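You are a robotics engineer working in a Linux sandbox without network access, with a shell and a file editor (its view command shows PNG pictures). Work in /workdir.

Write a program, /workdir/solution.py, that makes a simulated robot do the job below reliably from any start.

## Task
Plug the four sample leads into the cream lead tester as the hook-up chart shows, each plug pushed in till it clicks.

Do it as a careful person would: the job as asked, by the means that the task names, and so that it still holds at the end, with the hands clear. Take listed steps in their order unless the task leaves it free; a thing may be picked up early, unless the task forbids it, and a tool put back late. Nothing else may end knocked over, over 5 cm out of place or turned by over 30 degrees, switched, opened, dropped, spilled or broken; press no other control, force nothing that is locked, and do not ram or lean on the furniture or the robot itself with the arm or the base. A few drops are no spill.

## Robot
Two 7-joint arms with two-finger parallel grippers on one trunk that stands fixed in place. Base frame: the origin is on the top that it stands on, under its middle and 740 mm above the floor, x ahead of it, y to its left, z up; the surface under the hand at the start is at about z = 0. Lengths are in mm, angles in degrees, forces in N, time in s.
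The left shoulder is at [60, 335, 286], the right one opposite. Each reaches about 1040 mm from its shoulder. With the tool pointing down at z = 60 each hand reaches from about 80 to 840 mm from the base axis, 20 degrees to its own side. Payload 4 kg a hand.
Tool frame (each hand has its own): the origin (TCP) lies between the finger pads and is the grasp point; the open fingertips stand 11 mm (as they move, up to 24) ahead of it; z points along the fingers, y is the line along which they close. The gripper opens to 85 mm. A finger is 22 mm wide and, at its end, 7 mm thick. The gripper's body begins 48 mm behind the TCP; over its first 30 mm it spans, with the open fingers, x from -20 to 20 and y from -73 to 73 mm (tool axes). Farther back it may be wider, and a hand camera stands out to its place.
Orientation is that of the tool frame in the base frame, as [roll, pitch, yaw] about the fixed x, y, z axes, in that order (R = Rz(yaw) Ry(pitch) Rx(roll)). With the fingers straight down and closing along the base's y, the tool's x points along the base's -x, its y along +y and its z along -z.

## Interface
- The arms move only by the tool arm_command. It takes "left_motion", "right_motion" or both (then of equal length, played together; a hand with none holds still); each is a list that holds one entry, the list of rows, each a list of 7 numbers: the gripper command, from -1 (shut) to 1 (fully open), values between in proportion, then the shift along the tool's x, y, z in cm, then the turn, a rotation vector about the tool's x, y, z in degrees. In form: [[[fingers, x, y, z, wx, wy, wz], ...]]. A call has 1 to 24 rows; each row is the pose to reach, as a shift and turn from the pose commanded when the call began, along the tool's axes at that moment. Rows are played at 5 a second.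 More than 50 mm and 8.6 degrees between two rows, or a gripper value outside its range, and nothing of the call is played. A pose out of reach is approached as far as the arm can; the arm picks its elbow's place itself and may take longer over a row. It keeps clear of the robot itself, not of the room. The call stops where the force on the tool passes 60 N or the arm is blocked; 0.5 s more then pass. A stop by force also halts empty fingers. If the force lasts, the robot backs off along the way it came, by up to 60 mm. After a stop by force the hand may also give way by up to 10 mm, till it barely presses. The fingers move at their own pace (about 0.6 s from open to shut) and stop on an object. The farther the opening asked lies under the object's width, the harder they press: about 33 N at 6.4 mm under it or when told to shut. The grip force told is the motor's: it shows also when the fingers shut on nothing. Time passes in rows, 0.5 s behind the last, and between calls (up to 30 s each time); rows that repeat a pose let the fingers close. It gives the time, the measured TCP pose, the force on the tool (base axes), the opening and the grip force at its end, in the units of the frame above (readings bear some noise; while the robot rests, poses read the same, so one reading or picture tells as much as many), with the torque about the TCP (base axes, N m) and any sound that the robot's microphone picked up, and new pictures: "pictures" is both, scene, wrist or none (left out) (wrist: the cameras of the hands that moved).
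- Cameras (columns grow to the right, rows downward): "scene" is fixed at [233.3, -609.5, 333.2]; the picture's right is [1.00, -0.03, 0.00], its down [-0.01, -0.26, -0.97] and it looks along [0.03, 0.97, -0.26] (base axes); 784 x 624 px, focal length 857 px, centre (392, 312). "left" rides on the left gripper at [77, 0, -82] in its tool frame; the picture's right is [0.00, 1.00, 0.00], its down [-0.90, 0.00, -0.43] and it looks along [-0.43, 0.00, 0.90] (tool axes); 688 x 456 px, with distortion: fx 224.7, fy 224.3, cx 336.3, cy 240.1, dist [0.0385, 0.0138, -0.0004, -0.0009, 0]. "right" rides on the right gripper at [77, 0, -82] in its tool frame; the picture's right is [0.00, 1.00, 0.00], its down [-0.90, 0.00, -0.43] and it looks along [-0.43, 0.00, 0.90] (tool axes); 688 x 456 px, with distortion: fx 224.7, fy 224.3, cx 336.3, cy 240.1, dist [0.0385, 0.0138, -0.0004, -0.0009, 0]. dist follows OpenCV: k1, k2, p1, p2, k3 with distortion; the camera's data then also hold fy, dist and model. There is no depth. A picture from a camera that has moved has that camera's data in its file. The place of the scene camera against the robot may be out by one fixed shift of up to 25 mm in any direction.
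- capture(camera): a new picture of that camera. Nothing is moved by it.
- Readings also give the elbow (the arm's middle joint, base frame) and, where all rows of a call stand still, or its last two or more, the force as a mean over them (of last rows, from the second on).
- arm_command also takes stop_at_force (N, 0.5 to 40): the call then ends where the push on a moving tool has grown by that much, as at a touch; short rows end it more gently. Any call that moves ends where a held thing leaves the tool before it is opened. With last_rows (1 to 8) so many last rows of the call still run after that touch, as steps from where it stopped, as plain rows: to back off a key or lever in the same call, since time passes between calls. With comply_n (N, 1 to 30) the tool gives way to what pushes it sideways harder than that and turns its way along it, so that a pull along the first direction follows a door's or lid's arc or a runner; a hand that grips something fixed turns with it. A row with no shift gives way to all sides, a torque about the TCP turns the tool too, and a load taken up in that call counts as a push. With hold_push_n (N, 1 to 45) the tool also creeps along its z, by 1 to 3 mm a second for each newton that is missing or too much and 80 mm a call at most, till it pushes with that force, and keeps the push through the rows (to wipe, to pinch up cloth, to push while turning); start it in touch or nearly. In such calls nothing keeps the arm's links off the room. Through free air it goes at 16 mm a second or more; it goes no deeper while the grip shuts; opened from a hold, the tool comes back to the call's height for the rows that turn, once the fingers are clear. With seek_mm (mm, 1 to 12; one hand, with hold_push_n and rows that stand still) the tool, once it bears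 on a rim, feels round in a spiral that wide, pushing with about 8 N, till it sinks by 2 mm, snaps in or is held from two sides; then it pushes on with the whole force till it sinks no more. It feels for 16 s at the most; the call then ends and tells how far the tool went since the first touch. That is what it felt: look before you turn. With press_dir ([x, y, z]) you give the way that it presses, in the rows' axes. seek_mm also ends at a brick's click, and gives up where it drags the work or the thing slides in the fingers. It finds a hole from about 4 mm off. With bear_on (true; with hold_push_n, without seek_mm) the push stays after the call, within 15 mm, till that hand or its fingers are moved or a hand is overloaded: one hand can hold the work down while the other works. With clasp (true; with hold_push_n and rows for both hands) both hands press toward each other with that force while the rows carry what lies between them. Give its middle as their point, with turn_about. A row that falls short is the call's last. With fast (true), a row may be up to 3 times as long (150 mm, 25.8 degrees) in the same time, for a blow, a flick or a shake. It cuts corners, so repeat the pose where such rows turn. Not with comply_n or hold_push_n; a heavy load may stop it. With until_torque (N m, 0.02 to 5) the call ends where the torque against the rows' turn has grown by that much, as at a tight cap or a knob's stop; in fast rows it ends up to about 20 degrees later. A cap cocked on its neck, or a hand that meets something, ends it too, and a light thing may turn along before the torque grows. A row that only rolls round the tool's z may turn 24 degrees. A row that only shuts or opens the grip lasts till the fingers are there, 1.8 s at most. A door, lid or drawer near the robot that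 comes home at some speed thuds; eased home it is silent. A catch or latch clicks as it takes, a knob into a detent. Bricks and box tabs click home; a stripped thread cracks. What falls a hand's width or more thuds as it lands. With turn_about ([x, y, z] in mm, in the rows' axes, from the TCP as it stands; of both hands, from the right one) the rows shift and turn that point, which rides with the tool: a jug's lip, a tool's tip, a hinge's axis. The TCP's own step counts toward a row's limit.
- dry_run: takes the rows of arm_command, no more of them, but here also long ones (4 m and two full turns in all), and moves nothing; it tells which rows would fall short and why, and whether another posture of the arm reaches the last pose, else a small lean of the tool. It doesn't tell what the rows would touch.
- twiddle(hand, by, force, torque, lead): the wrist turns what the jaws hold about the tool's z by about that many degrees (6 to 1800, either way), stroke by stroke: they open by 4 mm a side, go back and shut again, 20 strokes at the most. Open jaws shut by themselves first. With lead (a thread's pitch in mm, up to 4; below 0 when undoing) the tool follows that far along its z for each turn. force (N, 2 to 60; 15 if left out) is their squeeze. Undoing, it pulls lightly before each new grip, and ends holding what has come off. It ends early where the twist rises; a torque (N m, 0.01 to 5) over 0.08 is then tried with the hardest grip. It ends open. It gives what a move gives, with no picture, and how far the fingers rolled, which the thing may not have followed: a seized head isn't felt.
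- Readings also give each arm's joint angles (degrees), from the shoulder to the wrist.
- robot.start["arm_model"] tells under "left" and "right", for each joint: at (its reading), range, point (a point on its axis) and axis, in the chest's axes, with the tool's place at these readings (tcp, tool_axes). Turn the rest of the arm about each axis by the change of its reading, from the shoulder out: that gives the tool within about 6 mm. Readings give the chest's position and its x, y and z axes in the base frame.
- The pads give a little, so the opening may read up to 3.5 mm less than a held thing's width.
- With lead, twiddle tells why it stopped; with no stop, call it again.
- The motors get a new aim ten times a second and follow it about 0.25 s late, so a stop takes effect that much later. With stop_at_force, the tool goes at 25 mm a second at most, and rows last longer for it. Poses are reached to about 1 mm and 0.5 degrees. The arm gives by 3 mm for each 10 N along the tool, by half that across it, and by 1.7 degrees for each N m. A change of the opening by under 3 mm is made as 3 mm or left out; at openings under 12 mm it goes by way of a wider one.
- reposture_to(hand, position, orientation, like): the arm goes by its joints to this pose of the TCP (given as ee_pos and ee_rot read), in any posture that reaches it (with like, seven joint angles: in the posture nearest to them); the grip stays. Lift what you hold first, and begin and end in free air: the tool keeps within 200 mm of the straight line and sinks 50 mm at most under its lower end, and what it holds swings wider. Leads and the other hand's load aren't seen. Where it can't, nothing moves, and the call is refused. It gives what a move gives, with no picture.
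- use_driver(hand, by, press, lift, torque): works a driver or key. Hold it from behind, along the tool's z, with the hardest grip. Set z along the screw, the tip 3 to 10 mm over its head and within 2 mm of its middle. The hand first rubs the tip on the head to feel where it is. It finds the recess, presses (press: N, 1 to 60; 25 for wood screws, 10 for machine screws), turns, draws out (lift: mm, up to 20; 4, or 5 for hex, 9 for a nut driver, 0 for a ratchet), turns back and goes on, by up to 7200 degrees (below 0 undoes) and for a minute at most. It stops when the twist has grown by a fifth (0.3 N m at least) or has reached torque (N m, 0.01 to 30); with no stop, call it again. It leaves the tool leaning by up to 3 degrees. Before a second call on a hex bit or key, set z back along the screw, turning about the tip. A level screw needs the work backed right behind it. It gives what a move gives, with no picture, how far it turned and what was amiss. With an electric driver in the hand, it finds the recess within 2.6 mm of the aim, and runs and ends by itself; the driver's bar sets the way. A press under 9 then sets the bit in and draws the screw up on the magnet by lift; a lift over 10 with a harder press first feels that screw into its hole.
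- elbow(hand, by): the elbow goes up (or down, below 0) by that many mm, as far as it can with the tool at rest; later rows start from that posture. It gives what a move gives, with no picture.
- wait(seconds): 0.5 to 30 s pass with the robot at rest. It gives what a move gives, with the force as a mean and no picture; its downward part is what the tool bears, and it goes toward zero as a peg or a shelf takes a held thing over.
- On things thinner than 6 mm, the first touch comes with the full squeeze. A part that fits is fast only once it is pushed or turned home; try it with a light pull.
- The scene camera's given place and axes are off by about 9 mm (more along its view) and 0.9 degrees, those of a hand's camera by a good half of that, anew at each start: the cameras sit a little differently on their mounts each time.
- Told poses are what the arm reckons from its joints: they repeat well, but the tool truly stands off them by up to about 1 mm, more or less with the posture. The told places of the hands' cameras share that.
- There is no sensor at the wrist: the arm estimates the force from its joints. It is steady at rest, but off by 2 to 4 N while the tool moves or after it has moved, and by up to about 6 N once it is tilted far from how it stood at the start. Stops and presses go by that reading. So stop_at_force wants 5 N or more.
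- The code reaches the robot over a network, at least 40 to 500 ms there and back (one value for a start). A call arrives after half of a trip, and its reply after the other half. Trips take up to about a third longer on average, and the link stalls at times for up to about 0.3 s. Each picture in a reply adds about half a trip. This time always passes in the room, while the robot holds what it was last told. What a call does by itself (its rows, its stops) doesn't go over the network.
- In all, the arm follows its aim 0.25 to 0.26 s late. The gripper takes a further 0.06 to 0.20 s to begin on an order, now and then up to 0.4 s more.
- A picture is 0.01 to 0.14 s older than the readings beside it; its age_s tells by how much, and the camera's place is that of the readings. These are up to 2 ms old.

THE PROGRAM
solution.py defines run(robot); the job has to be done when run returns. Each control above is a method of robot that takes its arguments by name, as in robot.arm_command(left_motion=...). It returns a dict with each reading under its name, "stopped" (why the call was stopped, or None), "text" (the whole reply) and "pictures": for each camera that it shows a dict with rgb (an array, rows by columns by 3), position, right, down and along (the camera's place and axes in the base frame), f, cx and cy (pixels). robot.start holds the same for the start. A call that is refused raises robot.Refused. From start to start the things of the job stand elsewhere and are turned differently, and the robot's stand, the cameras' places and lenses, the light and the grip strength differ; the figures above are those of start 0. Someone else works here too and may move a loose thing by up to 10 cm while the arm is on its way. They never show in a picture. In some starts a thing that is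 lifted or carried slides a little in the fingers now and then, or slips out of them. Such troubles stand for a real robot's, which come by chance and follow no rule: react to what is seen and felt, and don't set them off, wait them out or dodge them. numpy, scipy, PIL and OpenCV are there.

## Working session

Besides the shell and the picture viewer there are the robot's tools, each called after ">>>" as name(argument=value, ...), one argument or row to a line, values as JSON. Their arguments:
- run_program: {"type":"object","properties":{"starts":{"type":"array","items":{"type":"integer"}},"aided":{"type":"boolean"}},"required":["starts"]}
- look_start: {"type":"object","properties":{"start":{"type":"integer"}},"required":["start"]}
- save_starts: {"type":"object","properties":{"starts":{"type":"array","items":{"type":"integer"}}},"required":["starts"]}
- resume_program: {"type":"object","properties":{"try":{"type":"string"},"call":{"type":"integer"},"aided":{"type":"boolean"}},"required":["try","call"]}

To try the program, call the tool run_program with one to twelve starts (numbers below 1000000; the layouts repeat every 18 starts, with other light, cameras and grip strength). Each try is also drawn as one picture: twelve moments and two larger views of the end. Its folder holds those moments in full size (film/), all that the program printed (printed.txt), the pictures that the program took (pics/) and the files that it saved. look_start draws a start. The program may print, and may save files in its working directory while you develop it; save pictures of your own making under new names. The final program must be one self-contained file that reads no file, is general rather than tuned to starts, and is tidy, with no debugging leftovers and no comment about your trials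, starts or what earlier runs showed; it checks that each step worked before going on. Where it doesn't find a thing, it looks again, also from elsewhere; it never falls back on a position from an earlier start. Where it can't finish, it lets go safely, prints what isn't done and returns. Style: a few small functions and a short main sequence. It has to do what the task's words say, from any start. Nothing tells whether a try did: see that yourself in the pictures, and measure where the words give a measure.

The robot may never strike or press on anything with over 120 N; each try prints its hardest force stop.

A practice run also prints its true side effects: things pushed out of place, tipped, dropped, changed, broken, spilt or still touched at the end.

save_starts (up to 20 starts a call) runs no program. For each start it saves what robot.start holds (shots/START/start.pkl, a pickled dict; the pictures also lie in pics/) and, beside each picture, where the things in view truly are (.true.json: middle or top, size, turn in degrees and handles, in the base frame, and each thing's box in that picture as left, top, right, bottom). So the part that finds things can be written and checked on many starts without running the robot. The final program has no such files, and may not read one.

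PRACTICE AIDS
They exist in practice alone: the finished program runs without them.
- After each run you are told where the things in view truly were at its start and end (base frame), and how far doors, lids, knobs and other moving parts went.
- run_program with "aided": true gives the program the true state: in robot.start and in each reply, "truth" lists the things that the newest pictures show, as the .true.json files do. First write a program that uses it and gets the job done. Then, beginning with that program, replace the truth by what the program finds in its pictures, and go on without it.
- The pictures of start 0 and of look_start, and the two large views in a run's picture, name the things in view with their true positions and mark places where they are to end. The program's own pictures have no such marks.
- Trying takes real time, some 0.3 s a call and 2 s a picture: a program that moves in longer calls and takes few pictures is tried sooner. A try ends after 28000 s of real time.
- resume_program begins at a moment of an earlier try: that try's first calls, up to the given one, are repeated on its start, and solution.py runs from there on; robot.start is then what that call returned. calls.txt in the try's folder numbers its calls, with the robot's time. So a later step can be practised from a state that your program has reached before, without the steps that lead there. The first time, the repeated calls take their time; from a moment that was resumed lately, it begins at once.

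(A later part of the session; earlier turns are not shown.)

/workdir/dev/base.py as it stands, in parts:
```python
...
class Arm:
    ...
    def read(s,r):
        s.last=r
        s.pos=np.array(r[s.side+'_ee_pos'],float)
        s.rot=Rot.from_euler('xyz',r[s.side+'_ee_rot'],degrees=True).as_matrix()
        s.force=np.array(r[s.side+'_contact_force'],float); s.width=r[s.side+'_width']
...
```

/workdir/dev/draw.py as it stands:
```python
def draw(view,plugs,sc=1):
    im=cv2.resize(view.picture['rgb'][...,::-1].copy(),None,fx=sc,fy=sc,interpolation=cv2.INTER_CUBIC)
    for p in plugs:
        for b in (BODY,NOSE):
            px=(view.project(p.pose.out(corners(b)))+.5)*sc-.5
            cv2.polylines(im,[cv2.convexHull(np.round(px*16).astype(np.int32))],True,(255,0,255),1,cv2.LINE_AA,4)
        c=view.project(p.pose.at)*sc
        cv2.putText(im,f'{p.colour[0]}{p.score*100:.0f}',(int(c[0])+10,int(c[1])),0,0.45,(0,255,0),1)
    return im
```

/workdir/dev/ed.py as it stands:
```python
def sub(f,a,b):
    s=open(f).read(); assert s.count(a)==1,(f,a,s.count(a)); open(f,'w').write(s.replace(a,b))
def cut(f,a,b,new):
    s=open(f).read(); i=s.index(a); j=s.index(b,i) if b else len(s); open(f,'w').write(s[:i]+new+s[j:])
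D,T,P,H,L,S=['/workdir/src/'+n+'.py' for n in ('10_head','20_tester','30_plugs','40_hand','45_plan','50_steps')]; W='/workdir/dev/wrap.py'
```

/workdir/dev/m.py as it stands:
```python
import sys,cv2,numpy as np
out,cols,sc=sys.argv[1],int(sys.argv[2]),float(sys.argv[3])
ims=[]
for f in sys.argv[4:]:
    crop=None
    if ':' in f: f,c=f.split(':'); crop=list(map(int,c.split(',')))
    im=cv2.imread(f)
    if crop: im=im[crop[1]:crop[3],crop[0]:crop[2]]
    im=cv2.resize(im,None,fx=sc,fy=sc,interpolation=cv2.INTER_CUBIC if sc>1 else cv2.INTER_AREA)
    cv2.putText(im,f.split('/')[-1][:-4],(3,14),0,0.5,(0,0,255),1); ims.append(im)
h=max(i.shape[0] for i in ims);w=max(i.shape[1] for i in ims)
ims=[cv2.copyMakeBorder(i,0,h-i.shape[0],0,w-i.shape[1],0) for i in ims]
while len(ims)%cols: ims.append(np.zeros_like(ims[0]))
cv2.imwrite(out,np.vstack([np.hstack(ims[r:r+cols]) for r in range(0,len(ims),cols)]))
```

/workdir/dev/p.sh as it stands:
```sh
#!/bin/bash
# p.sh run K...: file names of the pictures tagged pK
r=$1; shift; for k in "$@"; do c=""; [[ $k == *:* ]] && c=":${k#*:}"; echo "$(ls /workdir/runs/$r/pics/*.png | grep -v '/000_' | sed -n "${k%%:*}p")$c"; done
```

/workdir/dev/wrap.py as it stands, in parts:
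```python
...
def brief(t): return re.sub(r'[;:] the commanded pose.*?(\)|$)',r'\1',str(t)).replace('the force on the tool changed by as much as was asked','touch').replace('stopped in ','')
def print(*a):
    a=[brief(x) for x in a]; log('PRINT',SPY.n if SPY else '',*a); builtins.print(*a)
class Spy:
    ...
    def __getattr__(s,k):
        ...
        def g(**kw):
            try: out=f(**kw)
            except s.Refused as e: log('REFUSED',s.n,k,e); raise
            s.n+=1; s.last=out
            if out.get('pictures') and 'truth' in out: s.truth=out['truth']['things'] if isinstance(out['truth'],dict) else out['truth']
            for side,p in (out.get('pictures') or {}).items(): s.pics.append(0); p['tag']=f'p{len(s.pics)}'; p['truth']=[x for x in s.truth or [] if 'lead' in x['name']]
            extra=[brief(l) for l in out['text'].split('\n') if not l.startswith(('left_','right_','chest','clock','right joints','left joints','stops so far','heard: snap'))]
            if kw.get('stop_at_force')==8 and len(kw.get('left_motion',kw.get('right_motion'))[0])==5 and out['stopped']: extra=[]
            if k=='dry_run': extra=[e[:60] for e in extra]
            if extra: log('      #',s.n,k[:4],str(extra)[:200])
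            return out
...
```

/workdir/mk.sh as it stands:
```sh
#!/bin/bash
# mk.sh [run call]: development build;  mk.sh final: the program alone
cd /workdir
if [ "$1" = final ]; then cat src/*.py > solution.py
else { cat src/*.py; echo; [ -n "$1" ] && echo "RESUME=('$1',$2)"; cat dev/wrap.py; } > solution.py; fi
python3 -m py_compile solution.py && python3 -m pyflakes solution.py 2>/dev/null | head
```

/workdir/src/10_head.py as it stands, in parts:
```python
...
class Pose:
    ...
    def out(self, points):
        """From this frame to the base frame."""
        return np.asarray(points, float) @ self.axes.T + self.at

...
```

View /workdir/v/a.png

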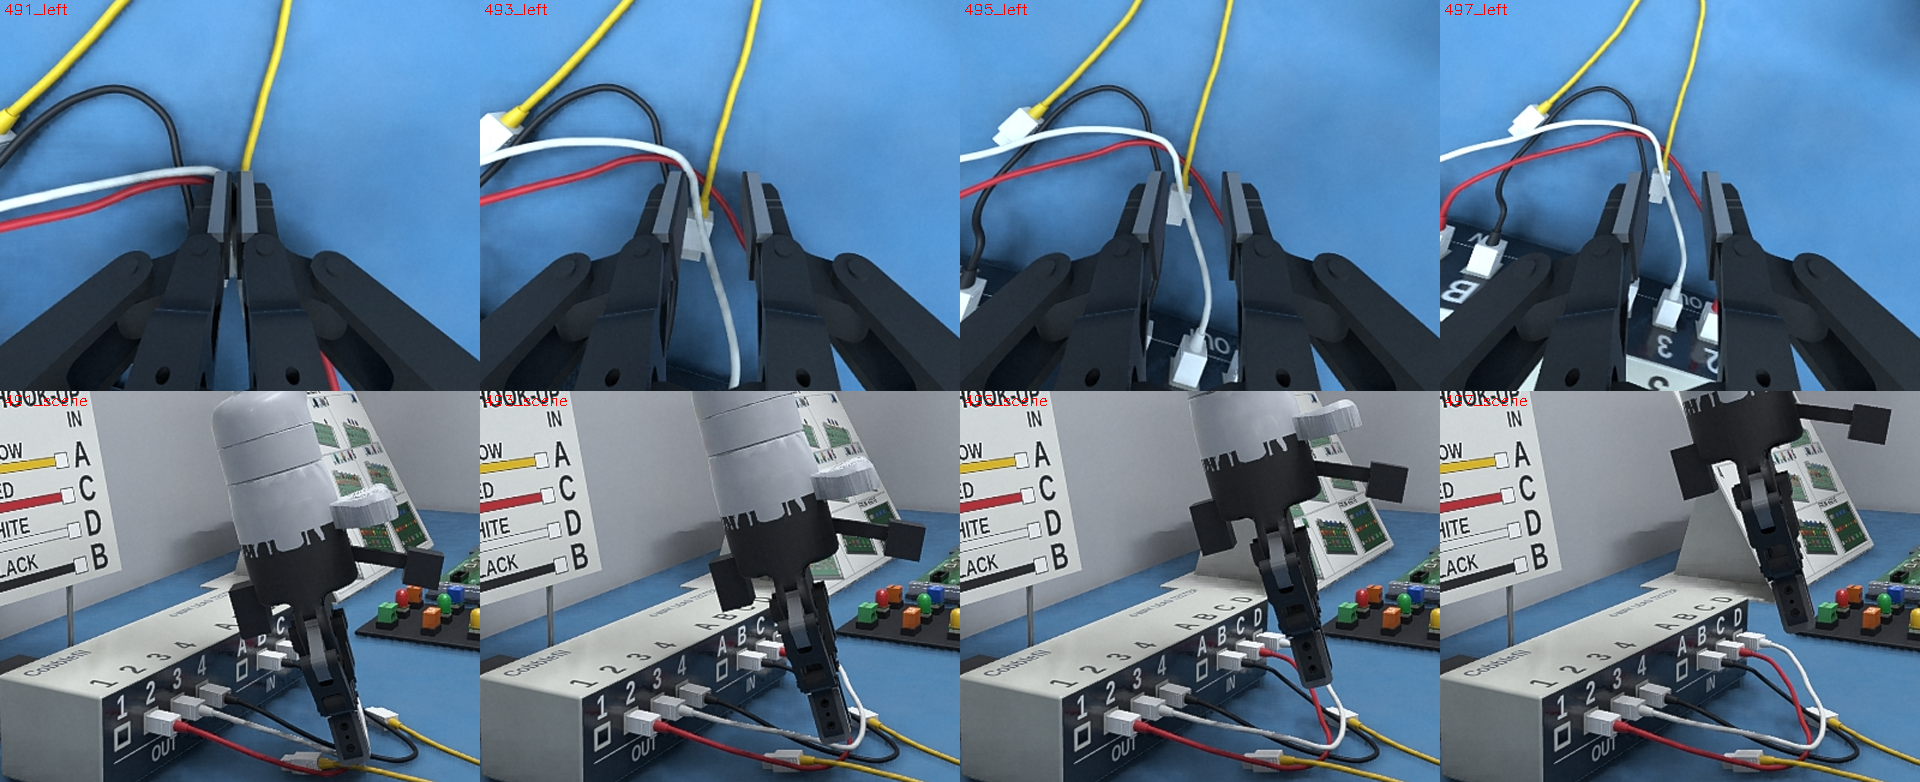

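View /workdir/v/b.png

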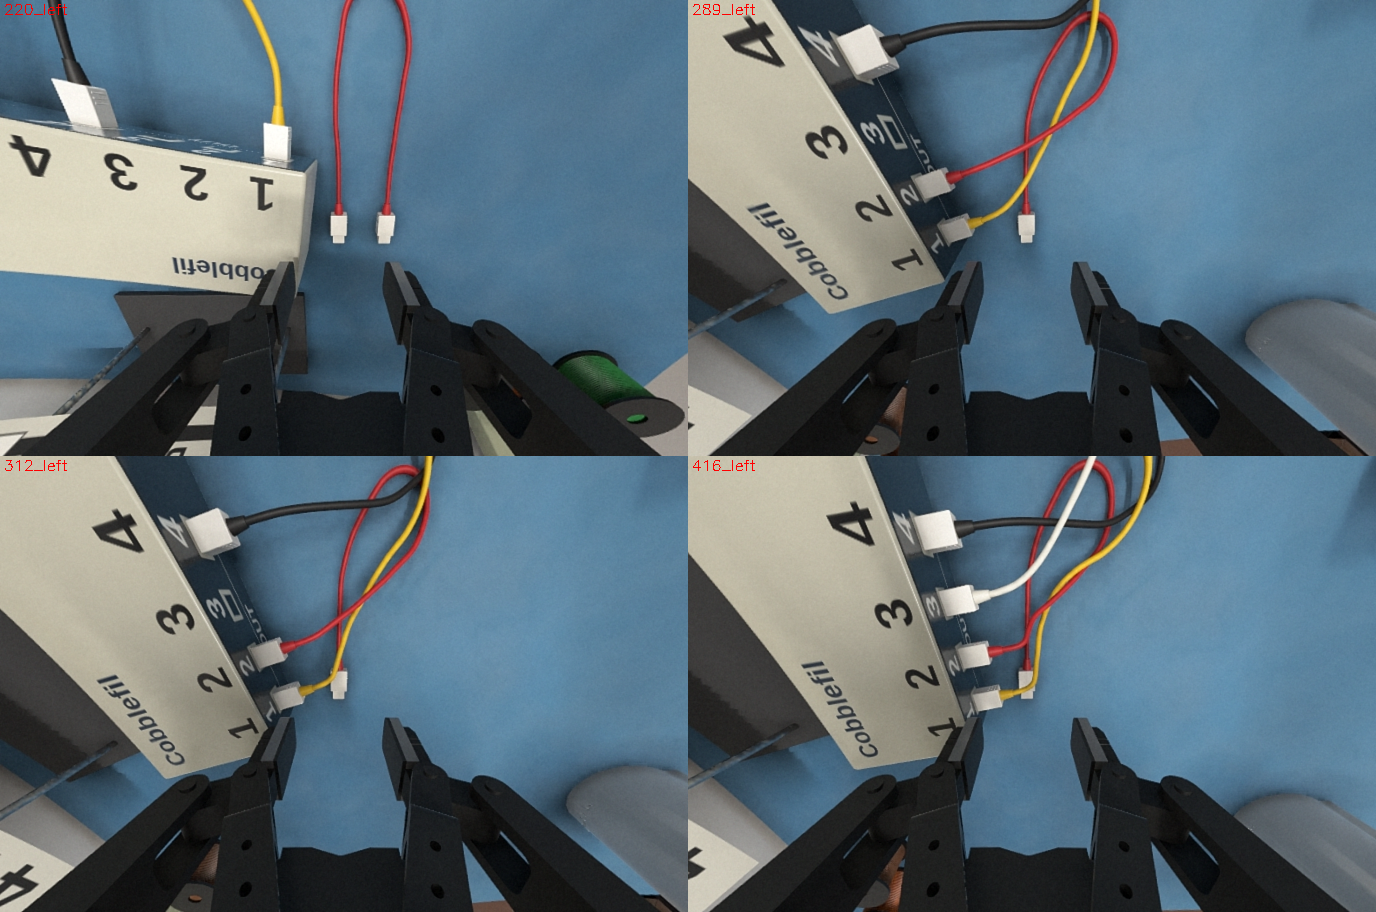

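```bash
cd /workdir && cut -c1-200 runs/022_start32/log.txt | grep -v "^calib\|^chart\|push \|  #" | sed -n '1,75p'
```

```text
SURVEY 23 p17 94s [363.7 -81.9] 2.8   w(-109,-128,2) r(22,198,13) y(-47,13,-15) w(-108,-84,2) y(-59,-30,-16) r(14,241,14) b(-104,91,8) b(-103,45,7)
 move black [-103.1   45.5] -> B
  inspect p18 black 0.95 z6.0 [ 6.8 -0.  -0. ] TRUE bla [1.  1.6 2. ] yaw 8 tilt 88 [0.0, 16.0]
  grasp 0 r SQ  cost 45 [-5.   0.  19.7] [ 6.8  0.  -0. ] 27 entry [ 0. 12.]
  in hand p21 [  5.    0.  -21.6] 14.8 aim [0.8 0.2] ERR [2.5 0.6 1.1] tilt 89 [39.0, 52.0]
SURVEY 55 p23 183s [363.8 -81.8] 2.8 B  r(21,198,14) w(-109,-128,2) r(14,241,14) b(-117,81,56) y(-18,11,5) w(-108,-84,2|85) y(-19,-35,6)
 move black [-116.8   80.7] -> 4
  inspect p24 black 0.97 z6.0 [54.8 -0.   0. ] TRUE bla [ 1.4  0.5 -0. ] yaw 54 tilt 90 [0.0, 12.0]
  grasp 1 l SQ  cost 0 [-5.   0.  19.7] [54.8  0.   0. ] 27 entry [0. 0.]
  in hand p27 [  4.7  -0.  -19.8] 14.8 aim [0.4 1.2] ERR [ 0.5 -0.2  0.6] tilt 90 [39.0, 52.0]
SURVEY 92 p29 285s [363.9 -80.3] 2.7 4B  w(-109,-128,1) r(21,198,13) r(13,241,14) w(-108,-84,1) y(-19,-35,6) y(-19,12,6)
 move yellow [-19.   12.3] -> 1
  inspect p30 yellow 0.8 z6.0 [4.6 0.  0. ] TRUE yel [ 1.7 -0.6 -0. ] yaw 5 tilt 90 [0.0, 12.0]
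  grasp 2 l TUG  cost 102 [-40.    0.6  19.1] [4.6 0.  0. ] 20.0 entry [  0. -12.]
  held 103 [ 40.4   0.  -19.4] False 3.7
  set down 107 [-105.4  -21.3] ()
SURVEY 110 p38 354s [364.  -81.8] 2.7 4B  r(21,198,14) w(-109,-128,3) r(13,241,14) y(-108,-84,2|72) w(-57,-20,163|79) y(-52,-34,14|68)
 move white [-109.2 -128.4] -> D
  inspect p39 white 0.98 z6.0 [ 1.8 -0.   0. ] TRUE whi [ 0.8 -0.  -0. ] yaw 2 tilt 90 [0.0, 12.0]
  grasp 3 l SQ  cost 0 [-5.  -0.  19.7] [1.8 0.  0. ] 27 entry [0. 0.]
  in hand p42 [  5.4  -0.  -19.5] 14.8 aim [0.2 1.4] ERR [1.2 0.3 0.2] tilt 90 [40.0, 52.0]
SURVEY 150 p48 473s [364.  -80.3] 2.7 4BD  r(21,198,13) r(14,242,13) w(-49,-62,32) y(-64,-20,4|73) y(-52,-34,16|67)
 move white [-49.3 -62. ] -> 3
  inspect p49 white 0.94 z6.0 [35.8 -0.   0. ] TRUE whi [ 1.4 -0.5 -0. ] yaw 35 tilt 90 [0.0, 12.0]
  grasp 4 l SQ  cost 40 [-12.7  -2.   21.9] [35.8 30.   0. ] 27 entry [-48. -12.]
PRINT 163 the left hand did not get to its place (out of reach)
SURVEY 168 p57 530s [363.9 -81.7] 2.7 4BD  r(21,198,13) r(14,241,16) y(-49,-62,33|72) w(-57,-20,163|78) y(-52,-33,15|67)
 move white [-56.8 -19.7] -> 3
  inspect p58 white 0.49 z6.0 [ 4. -0. -0.] TRUE yel [ 1.   0.2 -0. ] yaw 3 tilt 90 [0.0, 12.0]
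PRINT 180 the white plug is not where it was seen
SURVEY 185 p66 588s [363.9 -81.8] 2.7 4BD  r(21,198,12) y(-49,-62,33|73) r(13,241,14) w(-56,-20,163|78) y(-52,-33,16|68)
 move white [-56.2 -19.8] -> 3
  inspect p67 white 0.49 z6.0 [ 4.7  0.  -0. ] TRUE yel [ 0.6  0.1 -0. ] yaw 3 tilt 90 [0.0, 12.0]
PRINT 197 the white plug is not where it was seen
SURVEY 202 p75 646s [364.  -81.6] 2.7 4BD  r(21,197,12) y(-49,-62,34|73) r(13,241,14) w(-57,-20,163|78) y(-52,-33,16|67)
 move white [-57.  -19.7] -> 3
  inspect p76 white 0.49 z6.0 [ 4.9  0.  -0. ] TRUE yel [ 1.2  0.1 -0. ] yaw 3 tilt 90 [0.0, 12.0]
PRINT 214 the white plug is not where it was seen
SURVEY 219 p84 704s [363.9 -81.4] 2.7 4BD  r(21,198,12) r(13,241,14) y(-49,-63,34|73) w(-57,-20,163|78) y(-52,-34,15|68)
 move yellow [-49.1 -62.5] -> A
  inspect p85 yellow 0.75 z6.0 [35. -0.  0.] TRUE whi [ 1.4 -0.6 -0. ] yaw 35 tilt 90 [0.0, 12.0]
PRINT 231 the yellow plug is not where it was seen
SURVEY 236 p93 759s [364.  -81.6] 2.8 4BD  r(21,198,14) y(-49,-62,34|74) r(13,241,14) w(-57,-20,163|78) y(-52,-34,16|67)
 move yellow [-49.2 -62.5] -> A
  inspect p94 yellow 0.75 z6.0 [35.3 -0.   0. ] TRUE whi [ 1.5 -0.3 -0. ] yaw 35 tilt 90 [0.0, 12.0]
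PRINT 248 the yellow plug is not where it was seen
SURVEY 253 p102 816s [364.1 -81.8] 2.8 4BD  r(21,197,12) r(13,241,14) y(-49,-62,33|73) w(-57,-19,163|78) y(-52,-34,16|68)
 move yellow [-52.  -33.6] -> 1
  inspect p103 yellow 0.68 z6.0 [16. -0.  0.] TRUE yel [ 1.4  1.6 -0. ] yaw 16 tilt 90 [0.0, 12.0]
  grasp 5 r TUG crowded cost 122 [-32.    0.6  19.1] [12.  0.  0.] 20.0 entry [0. 0.]
  held 269 [ 31.7   1.6 -19.1] False 3.3
  set down 277 [-99.3 -96.9] ()
SURVEY 280 p107 878s [364.  -80.4] 2.7 4BD  r(21,199,13) w(-30,-78,18) r(13,242,14) y(-65,-12,23) y(-63,-114,3)
 move yellow [ -63.2 -114.1] -> A
  inspect p108 yellow 0.98 z6.0 [0.2 0.  0. ] TRUE yel [1.5 0.2 1. ] yaw 0 tilt 87 [0.0, 14.0]
  grasp 6 l SQ  cost 3 [-5.  -0.  19.7] [ 0.2 -0.   0. ] 27 entry [-36.  24.]
  in hand p111 [  5.   -0.  -19.9] 15.2 aim [1.  0.1] ERR [2.6 0.6 0.3] tilt 89 [40.0, 52.0]
  set down 360 [-120.  -70.] ()
PRINT 360 the yellow plug did not click into socket A
SURVEY 364 p113 1070s [363.9 -81.9] 2.8 4BD  w(-29,-78,21) r(21,198,14) r(14,241,16) y(-90,-11,8) y(-108,-89,-3|78)
 move yellow [-90.1 -10.7] -> 1
  inspect p114 yellow 0.97 z6.0 [ 9.3 -0.  -0. ] TRUE yel [ 1.4  1.6 -0. ] yaw 9 tilt 90 [0.0, 12.0]
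  grasp 7 r SQ  cost 0 [-5.   0.  19.7] [ 9.3  0.  -0. ] 27 entry [-24.  12.]
  in hand p117 [  4.9  -0.  -19.8] 14.8 aim [ 0.2 -0. ] ERR [ 1.6  0.7 -0. ] tilt 90 [39.0, 51.0]
SURVEY 398 p119 1169s [364.1 -81.6] 2.8 14BD  r(21,198,14) w(-28,-78,24) r(14,241,14) y(-108,-31,-67)
 move yellow [-107.5  -30.6] -> A
  inspect p120 yellow 0.95 z6.0 [-66.7  -0.    0. ] TRUE yel [ 1.7  1.2 -0. ] yaw -66 tilt 90 [0.0, 12.0]
  grasp 8 r SQ  cost 0 [-5.   0.  19.7] [-66.7   0.    0. ] 27 entry [-36.   0.]
  in hand p123 [  5.4  -0.  -19.4] 14.8 aim [ 0.4 -0.2] ERR [ 0.7  0.6 -0. ] tilt 90 [39.0, 51.0]
SURVEY 432 p125 1259s [364.  -81.8] 2.8 14ABD  r(21,198,13) r(13,241,14) w(-28,-78,23)
 move red [ 20.7 197.9] -> 2
  inspect p126 red 0.99 z6.0 [12.5 -0.   0. ] TRUE red [ 0.9  0.  -0. ] yaw 13 tilt 90 [0.0, 12.0]
  grasp 9 l TUG  cost 140 [-71.9  -1.7  19.1] [-11.5   0.    0. ] 20.0 entry [0. 0.]
  held 446 [ 65.3  30.  -19.7] False 3.0
  set down 450 [-135.7  187. ] ()
```

```bash
cd /workdir && python3 dev/m.py v/b.png 3 1.5 $(dev/p.sh 022_start32 17:150,0,550,260 29:150,0,550,260 32:150,0,550,260 51:150,0,550,260 110:150,60,550,320 111:150,130,550,390)
```

```text
(no output)
```

View /workdir/v/b.png

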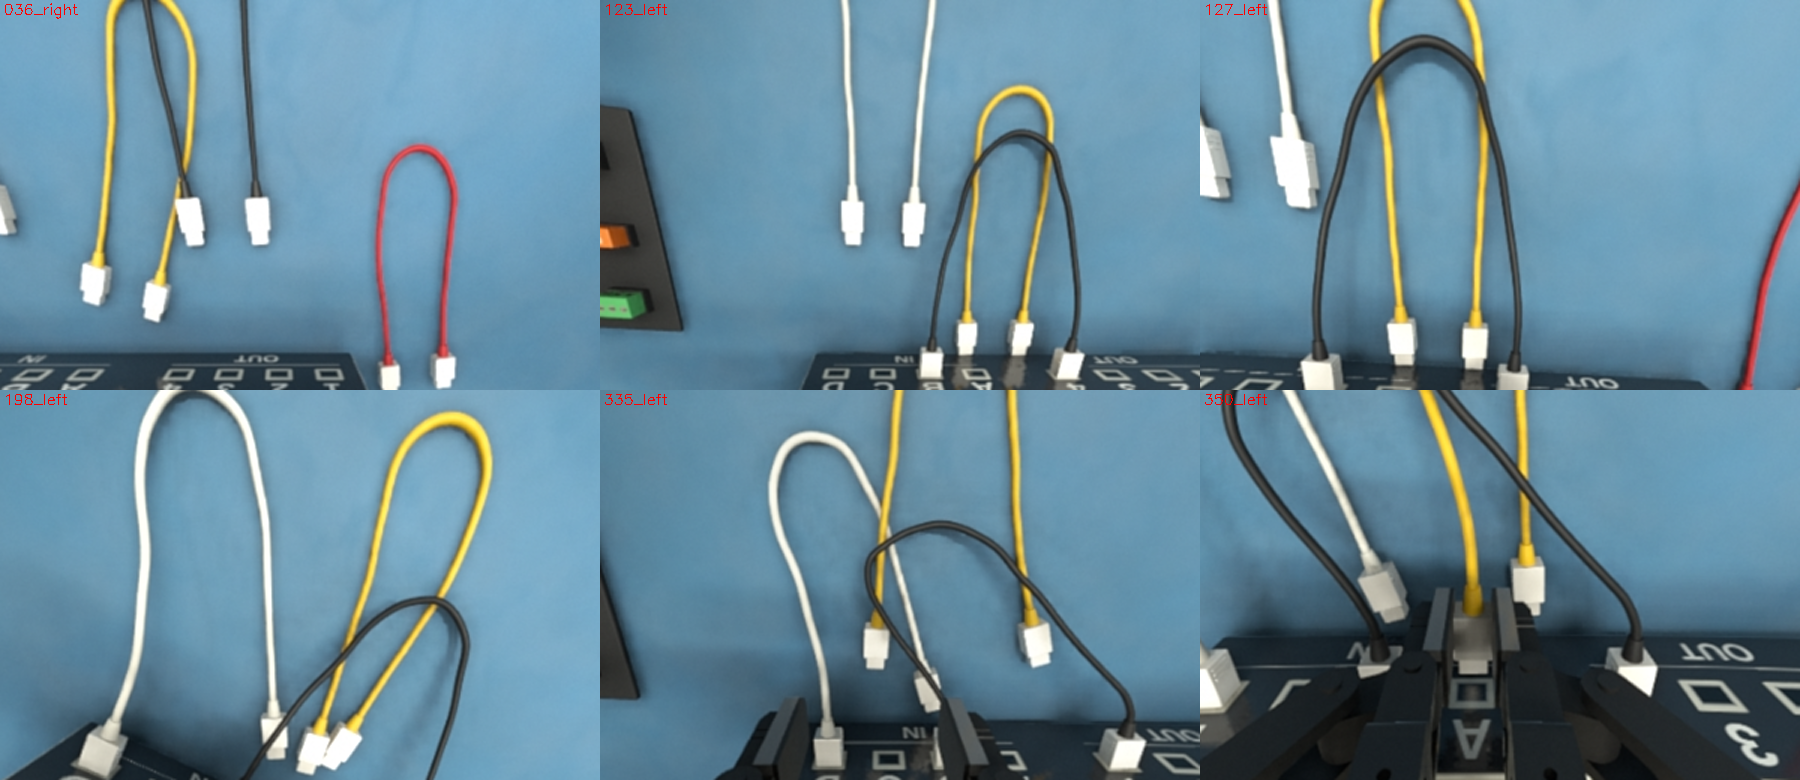

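```bash
cd /workdir && grep "push True\|in hand" runs/022_start32/log.txt | cut -c1-150; grep -h "push True" runs/022_*/log.txt | sed 's/|.*//' | awk '{$1=$2=$3="";print}' | python3 -c "
import sys,numpy as np
o=[]
for l in sys.stdin:
    s=[tuple(map(float,t.split('/'))) for t in l.split()]
    d=[x[0] for x in s[:-1] if x[1]>=5]
    o.append((d[0] if d else 9,s[-1][0]))
o=np.array(o); print(np.sort(o[:,0])); print(np.sort(o[:,1]))"; sed -n '300,312p' runs/022_start32/calls.txt | cut -c1-200
```

```text
  in hand p21 [  5.    0.  -21.6] 14.8 aim [0.8 0.2] ERR [2.5 0.6 1.1] tilt 89 [39.0, 52.0]
  push True 48 -0.6/2 1.2/8 2.4/13 6.9/14 | yz [ 0.9 -0.3] F [1.3 1.8] helper [-7.8, 13.6, 44.3]
  in hand p27 [  4.7  -0.  -19.8] 14.8 aim [0.4 1.2] ERR [ 0.5 -0.2  0.6] tilt 90 [39.0, 52.0]
  push True 85 0.4/2 2.0/5 3.5/11 4.5/17 5.4/21 9.4/21 | yz [0.3 0.2] F [1.2 2.4] helper [-7.1, -8.2, 42.4]
  in hand p42 [  5.4  -0.  -19.5] 14.8 aim [0.2 1.4] ERR [1.2 0.3 0.2] tilt 90 [40.0, 52.0]
  push True 143 0.4/1 2.7/6 3.9/9 5.3/12 9.1/12 | yz [-0.2  0.5] F [ 2.1 -0.6] helper [-10.2, -5.5, 45.9]
  in hand p111 [  5.   -0.  -19.9] 15.2 aim [1.  0.1] ERR [2.6 0.6 0.3] tilt 89 [40.0, 52.0]
  in hand p117 [  4.9  -0.  -19.8] 14.8 aim [ 0.2 -0. ] ERR [ 1.6  0.7 -0. ] tilt 90 [39.0, 51.0]
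  push True 391 0.3/2 1.7/6 3.1/11 4.5/16 8.6/17 | yz [ 1.1 -0.2] F [1.8 2.4] helper [-8.0, 10.8, 45.4]
  in hand p123 [  5.4  -0.  -19.4] 14.8 aim [ 0.4 -0.2] ERR [ 0.7  0.6 -0. ] tilt 90 [39.0, 51.0]
  push True 425 0.6/4 2.0/7 3.1/12 4.1/18 5.0/21 9.3/25 | yz [1.1 0. ] F [ 1.4 -1.4] helper [-7.6, 9.1, 45.1]
  in hand p134 [  4.8   0.  -20. ] 14.8 aim [ 0.6 -0.1] ERR [ 1.2  0.9 -0.1] tilt 90 [39.0, 51.0]
  push True 478 0.1/2 2.0/6 3.7/12 8.0/12 | yz [1.2 0. ] F [1.6 0.8] helper [-6.6, 9.2, 47.2]
  in hand p140 [  5.3  -0.  -19.6] 14.8 aim [0.5 0.2] ERR [2.1 0.3 0.1] tilt 90 [39.0, 51.0]
  push True 512 0.4/2 2.1/7 3.4/13 8.0/11 | yz [1.1 0.2] F [3.8 2.7] helper [-5.2, 13.7, 40.8]
  in hand p156 [  5.1  -0.  -24.6] 14.8 aim [1.2 1.1] ERR [ 0.8 -0.4  0.3] tilt 90 [36.0, 48.0]
  push True 589 0.4/3 2.4/8 4.2/13 7.6/14 | yz [0.3 0.5] F [-0.2 -0.5] helper [-7.8, -10.7, 44.5]
[0.7 1.2 1.2 1.3 1.4 1.4 1.7 1.8 1.8 1.9 2.  2.  2.  2.  2.  2.1 2.1 2.1
 2.1 2.1 2.1 2.1 2.2 2.2 2.2 2.2 2.3 2.3 2.3 2.3 2.3 2.3 2.3 2.3 2.4 2.4
 2.4 2.4 2.4 2.5 2.5 2.5 2.5 2.6 2.6 2.6 2.7 2.7 2.7 2.7 2.8 2.8 2.8 2.8
 2.9 2.9 3.  3.  3.  3.1 3.2 3.3 3.3 3.4 3.6 3.7 3.7 3.8 4.4 5.  5.1]
[ 6.4  6.9  6.9  7.1  7.2  7.5  7.6  7.7  7.7  7.8  7.8  7.8  7.9  7.9
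  8.   8.   8.   8.1  8.1  8.1  8.1  8.2  8.3  8.4  8.4  8.4  8.4  8.6
  8.6  8.6  8.6  8.6  8.6  8.7  8.7  8.7  8.7  8.7  8.7  8.8  8.8  8.8
  8.9  8.9  8.9  8.9  8.9  9.   9.   9.   9.   9.1  9.1  9.1  9.1  9.2
  9.2  9.2  9.2  9.2  9.2  9.2  9.3  9.4  9.4  9.4  9.4  9.6  9.6  9.7
 10. ]
300 933.9 s arm_command
301 935.6 s arm_command
302 937.2 s arm_command
303 938.9 s arm_command
304 940.5 s arm_command
305 942.0 s arm_command
306 943.3 s arm_command
307 944.5 s arm_command
308 946.2 s arm_command
309 947.9 s arm_command
310 949.6 s arm_command
311 951.1 s arm_command
312 952.6 s arm_command
```

```bash
cd /workdir && cut -c1-190 runs/022_start33/log.txt | grep -v "^calib\|^chart\|push True" | sed -n '22,75p'; grep -n "60" runs/022_start33/printed.txt | head; grep -n "force\|stop" runs/022_start33/calls.txt | head
```

```text
 move red [-148.    88.2] -> C
  inspect p50 red 0.96 z6.0 [-31.3  -0.   -0. ] TRUE red [-0.3  0.5 -0. ] yaw -31 tilt 90 [0.0, 12.0]
  grasp 4 r SQ  cost 0 [-5.  -0.  19.7] [-31.3   0.   -0. ] 27 entry [0. 0.]
  in hand p53 [  4.7   0.  -20.3] 14.7 aim [-0.3 -0.2] ERR [0.1 0.4 0.3] tilt 90 [40.0, 52.0]
SURVEY 206 p59 568s [308.  -52.4] -4.2 14ABC  w(32,-243,-35) w(54,-204,-34) r(-117,75,52|75)
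 move red [-117.1   75.3] -> 2
  inspect p60 red 0.86 z6.0 [51.7 -0.  -0. ] TRUE red [1.2 0.4 0. ] yaw 51 tilt 90 [0.0, 12.0]
  grasp 5 l SQ  cost 0 [-5.   0.  19.7] [51.7  0.  -0. ] 27 entry [-0. 24.]
  in hand p63 [  5.   0. -20.] 14.7 aim [-0.7 -0.1] ERR [-0.3 -0.2  0.1] tilt 90 [39.0, 51.0]
SURVEY 246 p65 657s [306.8 -52.5] -4.3 124ABC  w(54,-204,-35) w(32,-242,-38)
 move white [  53.7 -204.2] -> D
  inspect p66 white 0.95 z6.0 [-34.7   0.    0. ] TRUE whi [ 1.5 -0.   0. ] yaw -35 tilt 90 [0.0, 12.0]
PRINT 251 there is no room to take the white plug
SURVEY 256 p70 685s [307.8 -52.5] -4.2 124ABC  w(32,-243,-36) w(53,-205,-35)
 move white [  53.4 -204.6] -> D
  inspect p71 white 0.94 z6.0 [-35.3   0.    0. ] TRUE whi [1.4 0.  0. ] yaw -35 tilt 90 [0.0, 12.0]
PRINT 265 there is no room to take the white plug
SURVEY 270 p75 724s [307.8 -52.7] -4.2 124ABC  w(32,-243,-35) w(54,-205,-34)
 move white [  31.7 -242.6] -> D
      # 276 arm_ ['left hand out of reach, approached as far as the arm can: row 20 (row 20: joint 4 at its end (1 is at the shoulder); short by 32.0 mm and 3.0 degrees)']
      # 277 arm_ ['left hand out of reach, approached as far as the arm can: row 1 (row 1: joint 4 at its end (1 is at the shoulder); short by 6.0 mm and 1.0 degrees)']
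  inspect p76 white 0.95 z6.0 [-35.6   0.    0. ] TRUE whi [0.6 0.  0. ] yaw -35 tilt 90 [0.0, 12.0]
  grasp 8 l SQ  cost 0 [-5.  -0.  19.7] [-35.6  -0.    0. ] 27 entry [0. 0.]
  in hand p79 [  4.4   0.  -20.2] 14.7 aim [-1.2 -0.1] ERR [ 1.1  0.6 -0.4] tilt 90 [39.0, 52.0]
SURVEY 307 p81 820s [306.7 -52.4] -4.3 124ABCD  w(-23,-171,-46|89)
 move white [ -23.3 -171.1] -> 3
  inspect p82 white 0.91 z6.0 [-48.7  -0.    0. ] TRUE whi [ 1.2 -0.  -0. ] yaw -48 tilt 90 [0.0, 12.0]
  grasp 9 l TUG  cost 128 [-55.9  -1.7  19.1] [-16.7   0.    0. ] 20.0 entry [-12.  12.]
  held 318 [ 48.1 -27.3 -19.1] False 3.2
  set down 322 [-106. -133.] ()
SURVEY 325 p87 873s [307.8 -52.6] -4.2 124ABCD  w(-19,-149,-28|81)
 move white [ -19.3 -149.2] -> 3
  inspect p88 white 0.72 z6.0 [-26.2  -0.    0. ] TRUE whi [ 1.3 -0.2  0. ] yaw -26 tilt 90 [0.0, 12.0]
  grasp 10 l TUG  cost 120 [-63.9  -2.8  19.1] [-18.2   0.    0. ] 20.0 entry [-12.  -0.]
  held 340 [ 63.6  -5.7 -19.2] False 3.2
  set down 344 [-155.4 -129.1] ()
SURVEY 347 p92 930s [307.7 -52.5] -4.2 124ABCD  w(-58,-125,-6)
 move white [ -58.4 -125. ] -> 3
  inspect p93 white 0.86 z6.0 [-5.2 -0.  -0. ] TRUE whi [0.8 0.8 0. ] yaw -5 tilt 90 [0.0, 12.0]
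  grasp 11 l SQ  cost 0 [-5.  -0.  19.7] [-5.2  0.  -0. ] 27 entry [-24.   0.]
  in hand p96 [  5.  -0. -20.] 15.4 aim [0. 0.] ERR [ 9.9 -0.3  0.2] tilt 90 [39.0, 51.0]
  set down 377 [-160.  100.] ()
PRINT 377 socket 3 does not show in front of the plug
SURVEY 381 p102 1052s [307.9 -52.5] -4.2 124ABCD  w(-129,30,-2|68)
 move white [-129.4   29.8] -> 3
  inspect p103 white 0.72 z6.0 [-2.4 -0.  -0. ] TRUE whi [-0.2  0.4  1. ] yaw -3 tilt 90 [0.0, 14.0]
  grasp 12 r SQ  cost 49 [-8.  -0.  19.7] [-2.4  0.  -0. ] 27 entry [-36.   0.]
      # 396 arm_ ['row 3 (right hand): touch']
PRINT 396 the right hand did not get to its place (row 3 (right hand): touch)
SURVEY 401 p111 1110s [306.8 -52.5] -4.3 124ABCD  w(-130,32,1|69)
 move white [-130.5   31.6] -> 3
  inspect p112 white 0.82 z6.0 [-0.3  0.  -0. ] TRUE whi [0.6 0.8 1. ] yaw -1 tilt 90 [0.0, 13.0]
  grasp 13 l TUG  cost 107 [-38.8  -4.8  19.1] [31.7  0.   0. ] 20.0 entry [0. 0.]
  held 416 [ 35.4 -16.3 -19.2] False 3.2
```

```bash
cd /workdir && cut -c1-190 runs/022_start33/log.txt | grep -v "^calib\|^chart" | sed -n '82,100p'; grep -h "push" runs/022_start33/log.txt | cut -c1-170; grep -B4 -A2 "does not show" runs/022_start36/log.txt | cut -c1-170; ls runs/022_start33; python3 dev/m.py v/b.png 3 1.5 $(dev/p.sh 022_start33 95:150,60,550,320 96:150,130,550,390 105:150,60,550,320)
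```

```text
  held 416 [ 35.4 -16.3 -19.2] False 3.2
  set down 420 [-193.2   22.4] ()
SURVEY 423 p116 1155s [307.6 -52.4] -4.2 124ABCD  w(-156,38,31)
 move white [-156.    38.1] -> 3
  inspect p117 white 0.98 z6.0 [30.5  0.   0. ] TRUE whi [-0.3  0.9 -0. ] yaw 30 tilt 89 [0.0, 13.0]
  grasp 14 r SQ  cost 5 [-5.   0.  19.7] [30.5 -0.   0. ] 27 entry [ 0. 12.]
  in hand p120 [  4.8  -0.  -19.8] 14.7 aim [ 0.3 -0.4] ERR [-0.1 -0.3  0. ] tilt 89 [39.0, 52.0]
  push True 451 0.3/2 2.1/6 3.1/11 4.0/15 8.6/17 | yz [ 0.6 -0. ] F [1.2 2.8] helper [-5.7, 9.7, 48.8]
SURVEY 458 p122 1239s [307.9 -52.6] -4.2 1234ABCD  
PRINT 463 All four leads are plugged in.
  push True 53 0.7/2 2.6/8 4.4/13 5.3/18 9.4/18 | yz [0.5 0.2] F [0.1 1. ] helper [-7.8, -9.8, 47.4]
  push True 90 1.3/2 2.8/7 4.5/12 5.4/17 9.4/18 | yz [0.5 0.1] F [1.6 2.8] helper [-7.3, -8.7, 44.0]
  push True 131 1.1/-2 3.1/4 5.1/9 9.0/10 | yz [0.9 0.1] F [ 4.  -2.6] helper [-5.2, 11.8, 49.2]
  push True 165 0.4/3 1.8/10 3.5/16 4.6/22 8.7/23 | yz [0.9 0.6] F [ 3.2 -4.3] helper [-8.0, 9.8, 49.5]
  push True 199 1.2/1 3.4/6 5.8/11 8.9/10 | yz [0.5 0. ] F [ 4.5 -0.7] helper [-4.5, 10.8, 44.4]
  push True 239 1.3/2 3.0/5 4.6/11 5.9/18 10.0/17 | yz [ 0.4 -0. ] F [-1.   0.9] helper [-10.0, -3.9, 46.8]
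  push True 300 0.8/1 2.5/4 4.4/7 8.6/8 | yz [0.4 0.4] F [1.3 1.2] helper [-9.4, -3.6, 46.2]
  push True 451 0.3/2 2.1/6 3.1/11 4.0/15 8.6/17 | yz [ 0.6 -0. ] F [1.2 2.8] helper [-5.7, 9.7, 48.8]
  inspect p62 red 0.97 z6.0 [-19.9   0.    0. ] TRUE red [ 0.9 -1.9  0. ] yaw -19 tilt 90 [0.0, 12.0]
  grasp 6 r SQ  cost 0 [-5.   0.  19.7] [-19.9  -0.    0. ] 27 entry [0. 0.]
  in hand p65 [  3.3  -0.  -21.5] 14.9 aim [0. 0.] ERR [ 1.8 -0.6 -0.2] tilt 92 [39.0, 53.0]
  set down 266 [-148.3  110. ] ()
PRINT 266 socket 2 does not show in front of the plug
SURVEY 270 p67 714s [369.1  47.5] 2.3 134ABD  r(-108,185,3) r(-136,108,-11|86)
 move red [-136.   107.9] -> 2
calls.txt
film
film.png
log.txt
pics
printed.txt
rec.pkl
solution.py
states.pkl
```

View /workdir/v/b.png

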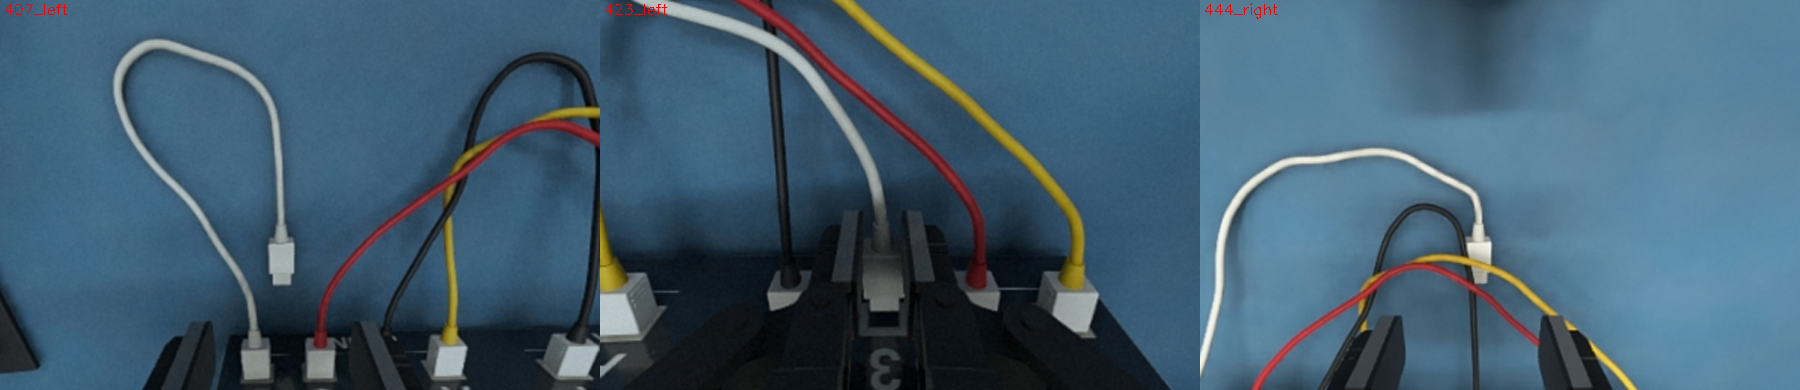

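```bash
cd /workdir && grep -n "  #" runs/022_start33/log.txt | cut -c1-220; awk '{t=$2; if(NR>1) printf "%s:%.1f ", $1, t-p; p=t}' runs/022_start33/calls.txt | tr ' ' '\n' | sed -n '352,380p' | tr '\n' ' '; head -3 runs/022_start33/calls.txt; cat dev/off.py
```

```text
50:      # 276 arm_ ['left hand out of reach, approached as far as the arm can: row 20 (row 20: joint 4 at its end (1 is at the shoulder); short by 32.0 mm and 3.0 degrees)']
51:      # 277 arm_ ['left hand out of reach, approached as far as the arm can: row 1 (row 1: joint 4 at its end (1 is at the shoulder); short by 6.0 mm and 1.0 degrees)']
79:      # 396 arm_ ['row 3 (right hand): touch']
353:4.4 354:2.1 355:2.0 356:1.9 357:4.9 358:1.6 359:1.3 360:1.6 361:2.8 362:5.7 363:5.5 364:3.8 365:5.4 366:2.8 367:1.6 368:1.4 369:1.3 370:1.3 371:3.1 372:3.0 373:4.5 374:7.0 375:2.5 376:1.5 377:7.2 378:1.3 379:2.5 380:2.5 381:2.3 1 2.5 s arm_command
2 18.8 s reposture_to
3 21.3 s arm_command
import pickle,glob,time,json,sys
exec(''.join(open(f).read() for f in sorted(glob.glob('/workdir/src/[1-9]*.py'))+['/workdir/dev/draw.py']))
np.set_printoptions(precision=1,suppress=True,linewidth=170)
def pic(path):
    d=json.load(open(path+'.json')); d['rgb']=cv2.imread(path+'.png')[...,::-1].copy(); return d
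def eul(p): return Rotation.from_matrix(p.axes).as_euler('ZYX',degrees=True)
_idx={}
def load_view(run,p,mount=None):
    if run not in _idx:
        _idx[run]=[(f[:-5],json.load(open(f))) for f in sorted(glob.glob(f'{run}/pics/*.json')) if 'true' not in f]
        _idx[run]=[(f,d) for f,d in _idx[run] if 'position' in d]
    c=[f for f,d in _idx[run] if np.allclose(d['position'],p['position'],atol=1e-6) and np.allclose(d['right'],p['right'],atol=1e-9) and d.get('age_s')==p.get('age_s')]
    q=dict(p); q['rgb']=cv2.imread(c[0]+'.png')[...,::-1].copy(); q['file']=c[0]
    return View(q,p['mount'] if mount is None else mount)
def recs(run,kind): return [r[1:] for r in pickle.load(open(run+'/rec.pkl','rb')) if r[0]==kind]
```

```bash
cd /workdir && python3 - <<'E'
exec(open('dev/ed.py').read())
sub(W,"            if k=='dry_run':","""            st=[l for l in out['text'].split('\\n') if l.startswith('stops so far')]
            F=[np.linalg.norm(out.get(h+'_contact_force',[0])) for h in ('left','right')]
            if max(F)>57 or re.search(r'passed|60 N|blocked',str(out.get('stopped'))): extra=['HARD',np.round(F),brief(out['stopped']),st]
            if k=='dry_run':""")
E
./mk.sh 022_start33 347
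```

```text
(no output)
```

>>> resume_program(
  try="022_start33",
  call=347,
  aided=true,
)

```text
start 33: the program ran to its end; ended at 1248 s after 116 calls; force stops 1, the hardest at 60 N; side effects: none; picture: runs/023_start33/film.png
truly, at the start (base frame, mm): red sample lead middle [97.0, 114.0, 3.0]; red lead plug middle [189.0, 83.0, 6.0], turned -121.0 degrees; red lead plug middle [166.0, 46.0, 6.0], turned -121.0 degrees; black sample lead middle [137.0, -2.0, 3.0]; black lead plug middle [226.0, 36.0, 6.0], turned -80.0 degrees; black lead plug middle [234.0, -7.0, 6.0], turned -80.0 degrees; yellow sample lead middle [150.0, -102.0, 3.0]; yellow lead plug middle [247.0, -97.0, 6.0], turned -100.0 degrees; yellow lead plug middle [239.0, -140.0, 6.0], turned -100.0 degrees; white sample lead middle [256.0, -224.0, 3.0]; white lead plug middle [346.0, -260.0, 6.0], turned -125.0 degrees; white lead plug middle [320.0, -296.0, 6.0], turned -125.0 degrees; hook-up chart middle [521.0, 35.0, 140.0], turned -82.0 degrees; cream lead tester middle [352.0, -55.0, 40.0], turned -94.0 degrees; green terminal block middle [283.0, -385.0, 20.0], turned -90.0 degrees; red lamp board middle [283.0, -435.0, 24.0], turned -90.0 degrees
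truly, at the end (base frame, mm): red sample lead middle [221.0, -46.0, 33.0]; red lead plug middle [305.0, 53.0, 45.0], turned -93.0 degrees; red lead plug middle [289.0, -156.0, 45.0], turned -96.0 degrees; black sample lead middle [209.0, -51.0, 24.0]; black lead plug middle [299.0, -18.0, 44.0], turned -94.0 degrees; black lead plug middle [292.0, -120.0, 45.0], turned -96.0 degrees; yellow sample lead middle [221.0, -8.0, 30.0]; yellow lead plug middle [308.0, 89.0, 45.0], turned -93.0 degrees; yellow lead plug middle [295.0, -84.0, 44.0], turned -94.0 degrees; white sample lead middle [219.0, -83.0, 33.0]; white lead plug middle [302.0, 18.0, 46.0], turned -94.0 degrees; white lead plug middle [286.0, -191.0, 45.0], turned -96.0 degrees; leaflet middle [469.0, -690.0, 133.0], turned -90.0 degrees; orange terminal block middle [283.0, -485.0, 20.0], turned -90.0 degrees; blue relay board middle [235.0, -485.0, 22.0], turned -90.0 degrees; red lamp board middle [283.0, -435.0, 24.0], turned -90.0 degrees
socket 3 does not show in front of the plug
the right hand did not get to its place (row 3 (right hand): touch)
All four leads are plugged in.
```

```bash
cd /workdir && cut -c1-220 runs/023_start33/log.txt | head -20
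```

```text
SURVEY 347 p2 930s [307.9 -52.5] -4.2 124ABCD  w(-58,-125,-6)
 move white [ -58.2 -125. ] -> 3
  inspect p3 white 0.86 z6.0 [-4.9 -0.   0. ] TRUE whi [0.9 0.9 0. ] yaw -5 tilt 90 [0.0, 12.0]
  grasp 0 l SQ  cost 0 [-5.  -0.  19.7] [-4.9  0.   0. ] 27 entry [-24.   0.]
  in hand p6 [  4.9  -0.  -20. ] 15.4 aim [0. 0.] ERR [ 9.4 -0.1  0.4] tilt 90 [40.0, 52.0]
  set down 377 [-159.9  100. ] ()
PRINT 377 socket 3 does not show in front of the plug
SURVEY 381 p12 1052s [307.8 -52.6] -4.2 124ABCD  w(-129,31,1|67)
 move white [-129.1   31.2] -> 3
  inspect p13 white 0.74 z6.0 [ 0.9 -0.  -0. ] TRUE whi [0.3 0.1 1. ] yaw 0 tilt 90 [0.0, 14.0]
  grasp 1 r SQ  cost 63 [-8.   0.  19.7] [ 0.9  0.  -0. ] 27 entry [-36.  -0.]
      # 396 arm_ ['row 3 (right hand): touch']
PRINT 396 the right hand did not get to its place (row 3 (right hand): touch)
SURVEY 401 p21 1110s [306.7 -52.5] -4.3 124ABCD  w(-130,32,3|71)
 move white [-130.2   31.7] -> 3
  inspect p22 white 0.81 z6.0 [ 1.3  0.  -0. ] TRUE whi [0.5 0.4 1. ] yaw 1 tilt 90 [0.0, 14.0]
  grasp 2 l TUG  cost 106 [-31.9  -1.1  19.1] [9.3 0.  0. ] 20.0 entry [-12.   0.]
  held 417 [ 31.4  -2.7 -22.4] False 3.2
  set down 421 [-186.1   25.3] ()
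SURVEY 424 p26 1156s [307.7 -52.5] -4.2 124ABCD  w(-153,32,23)
```

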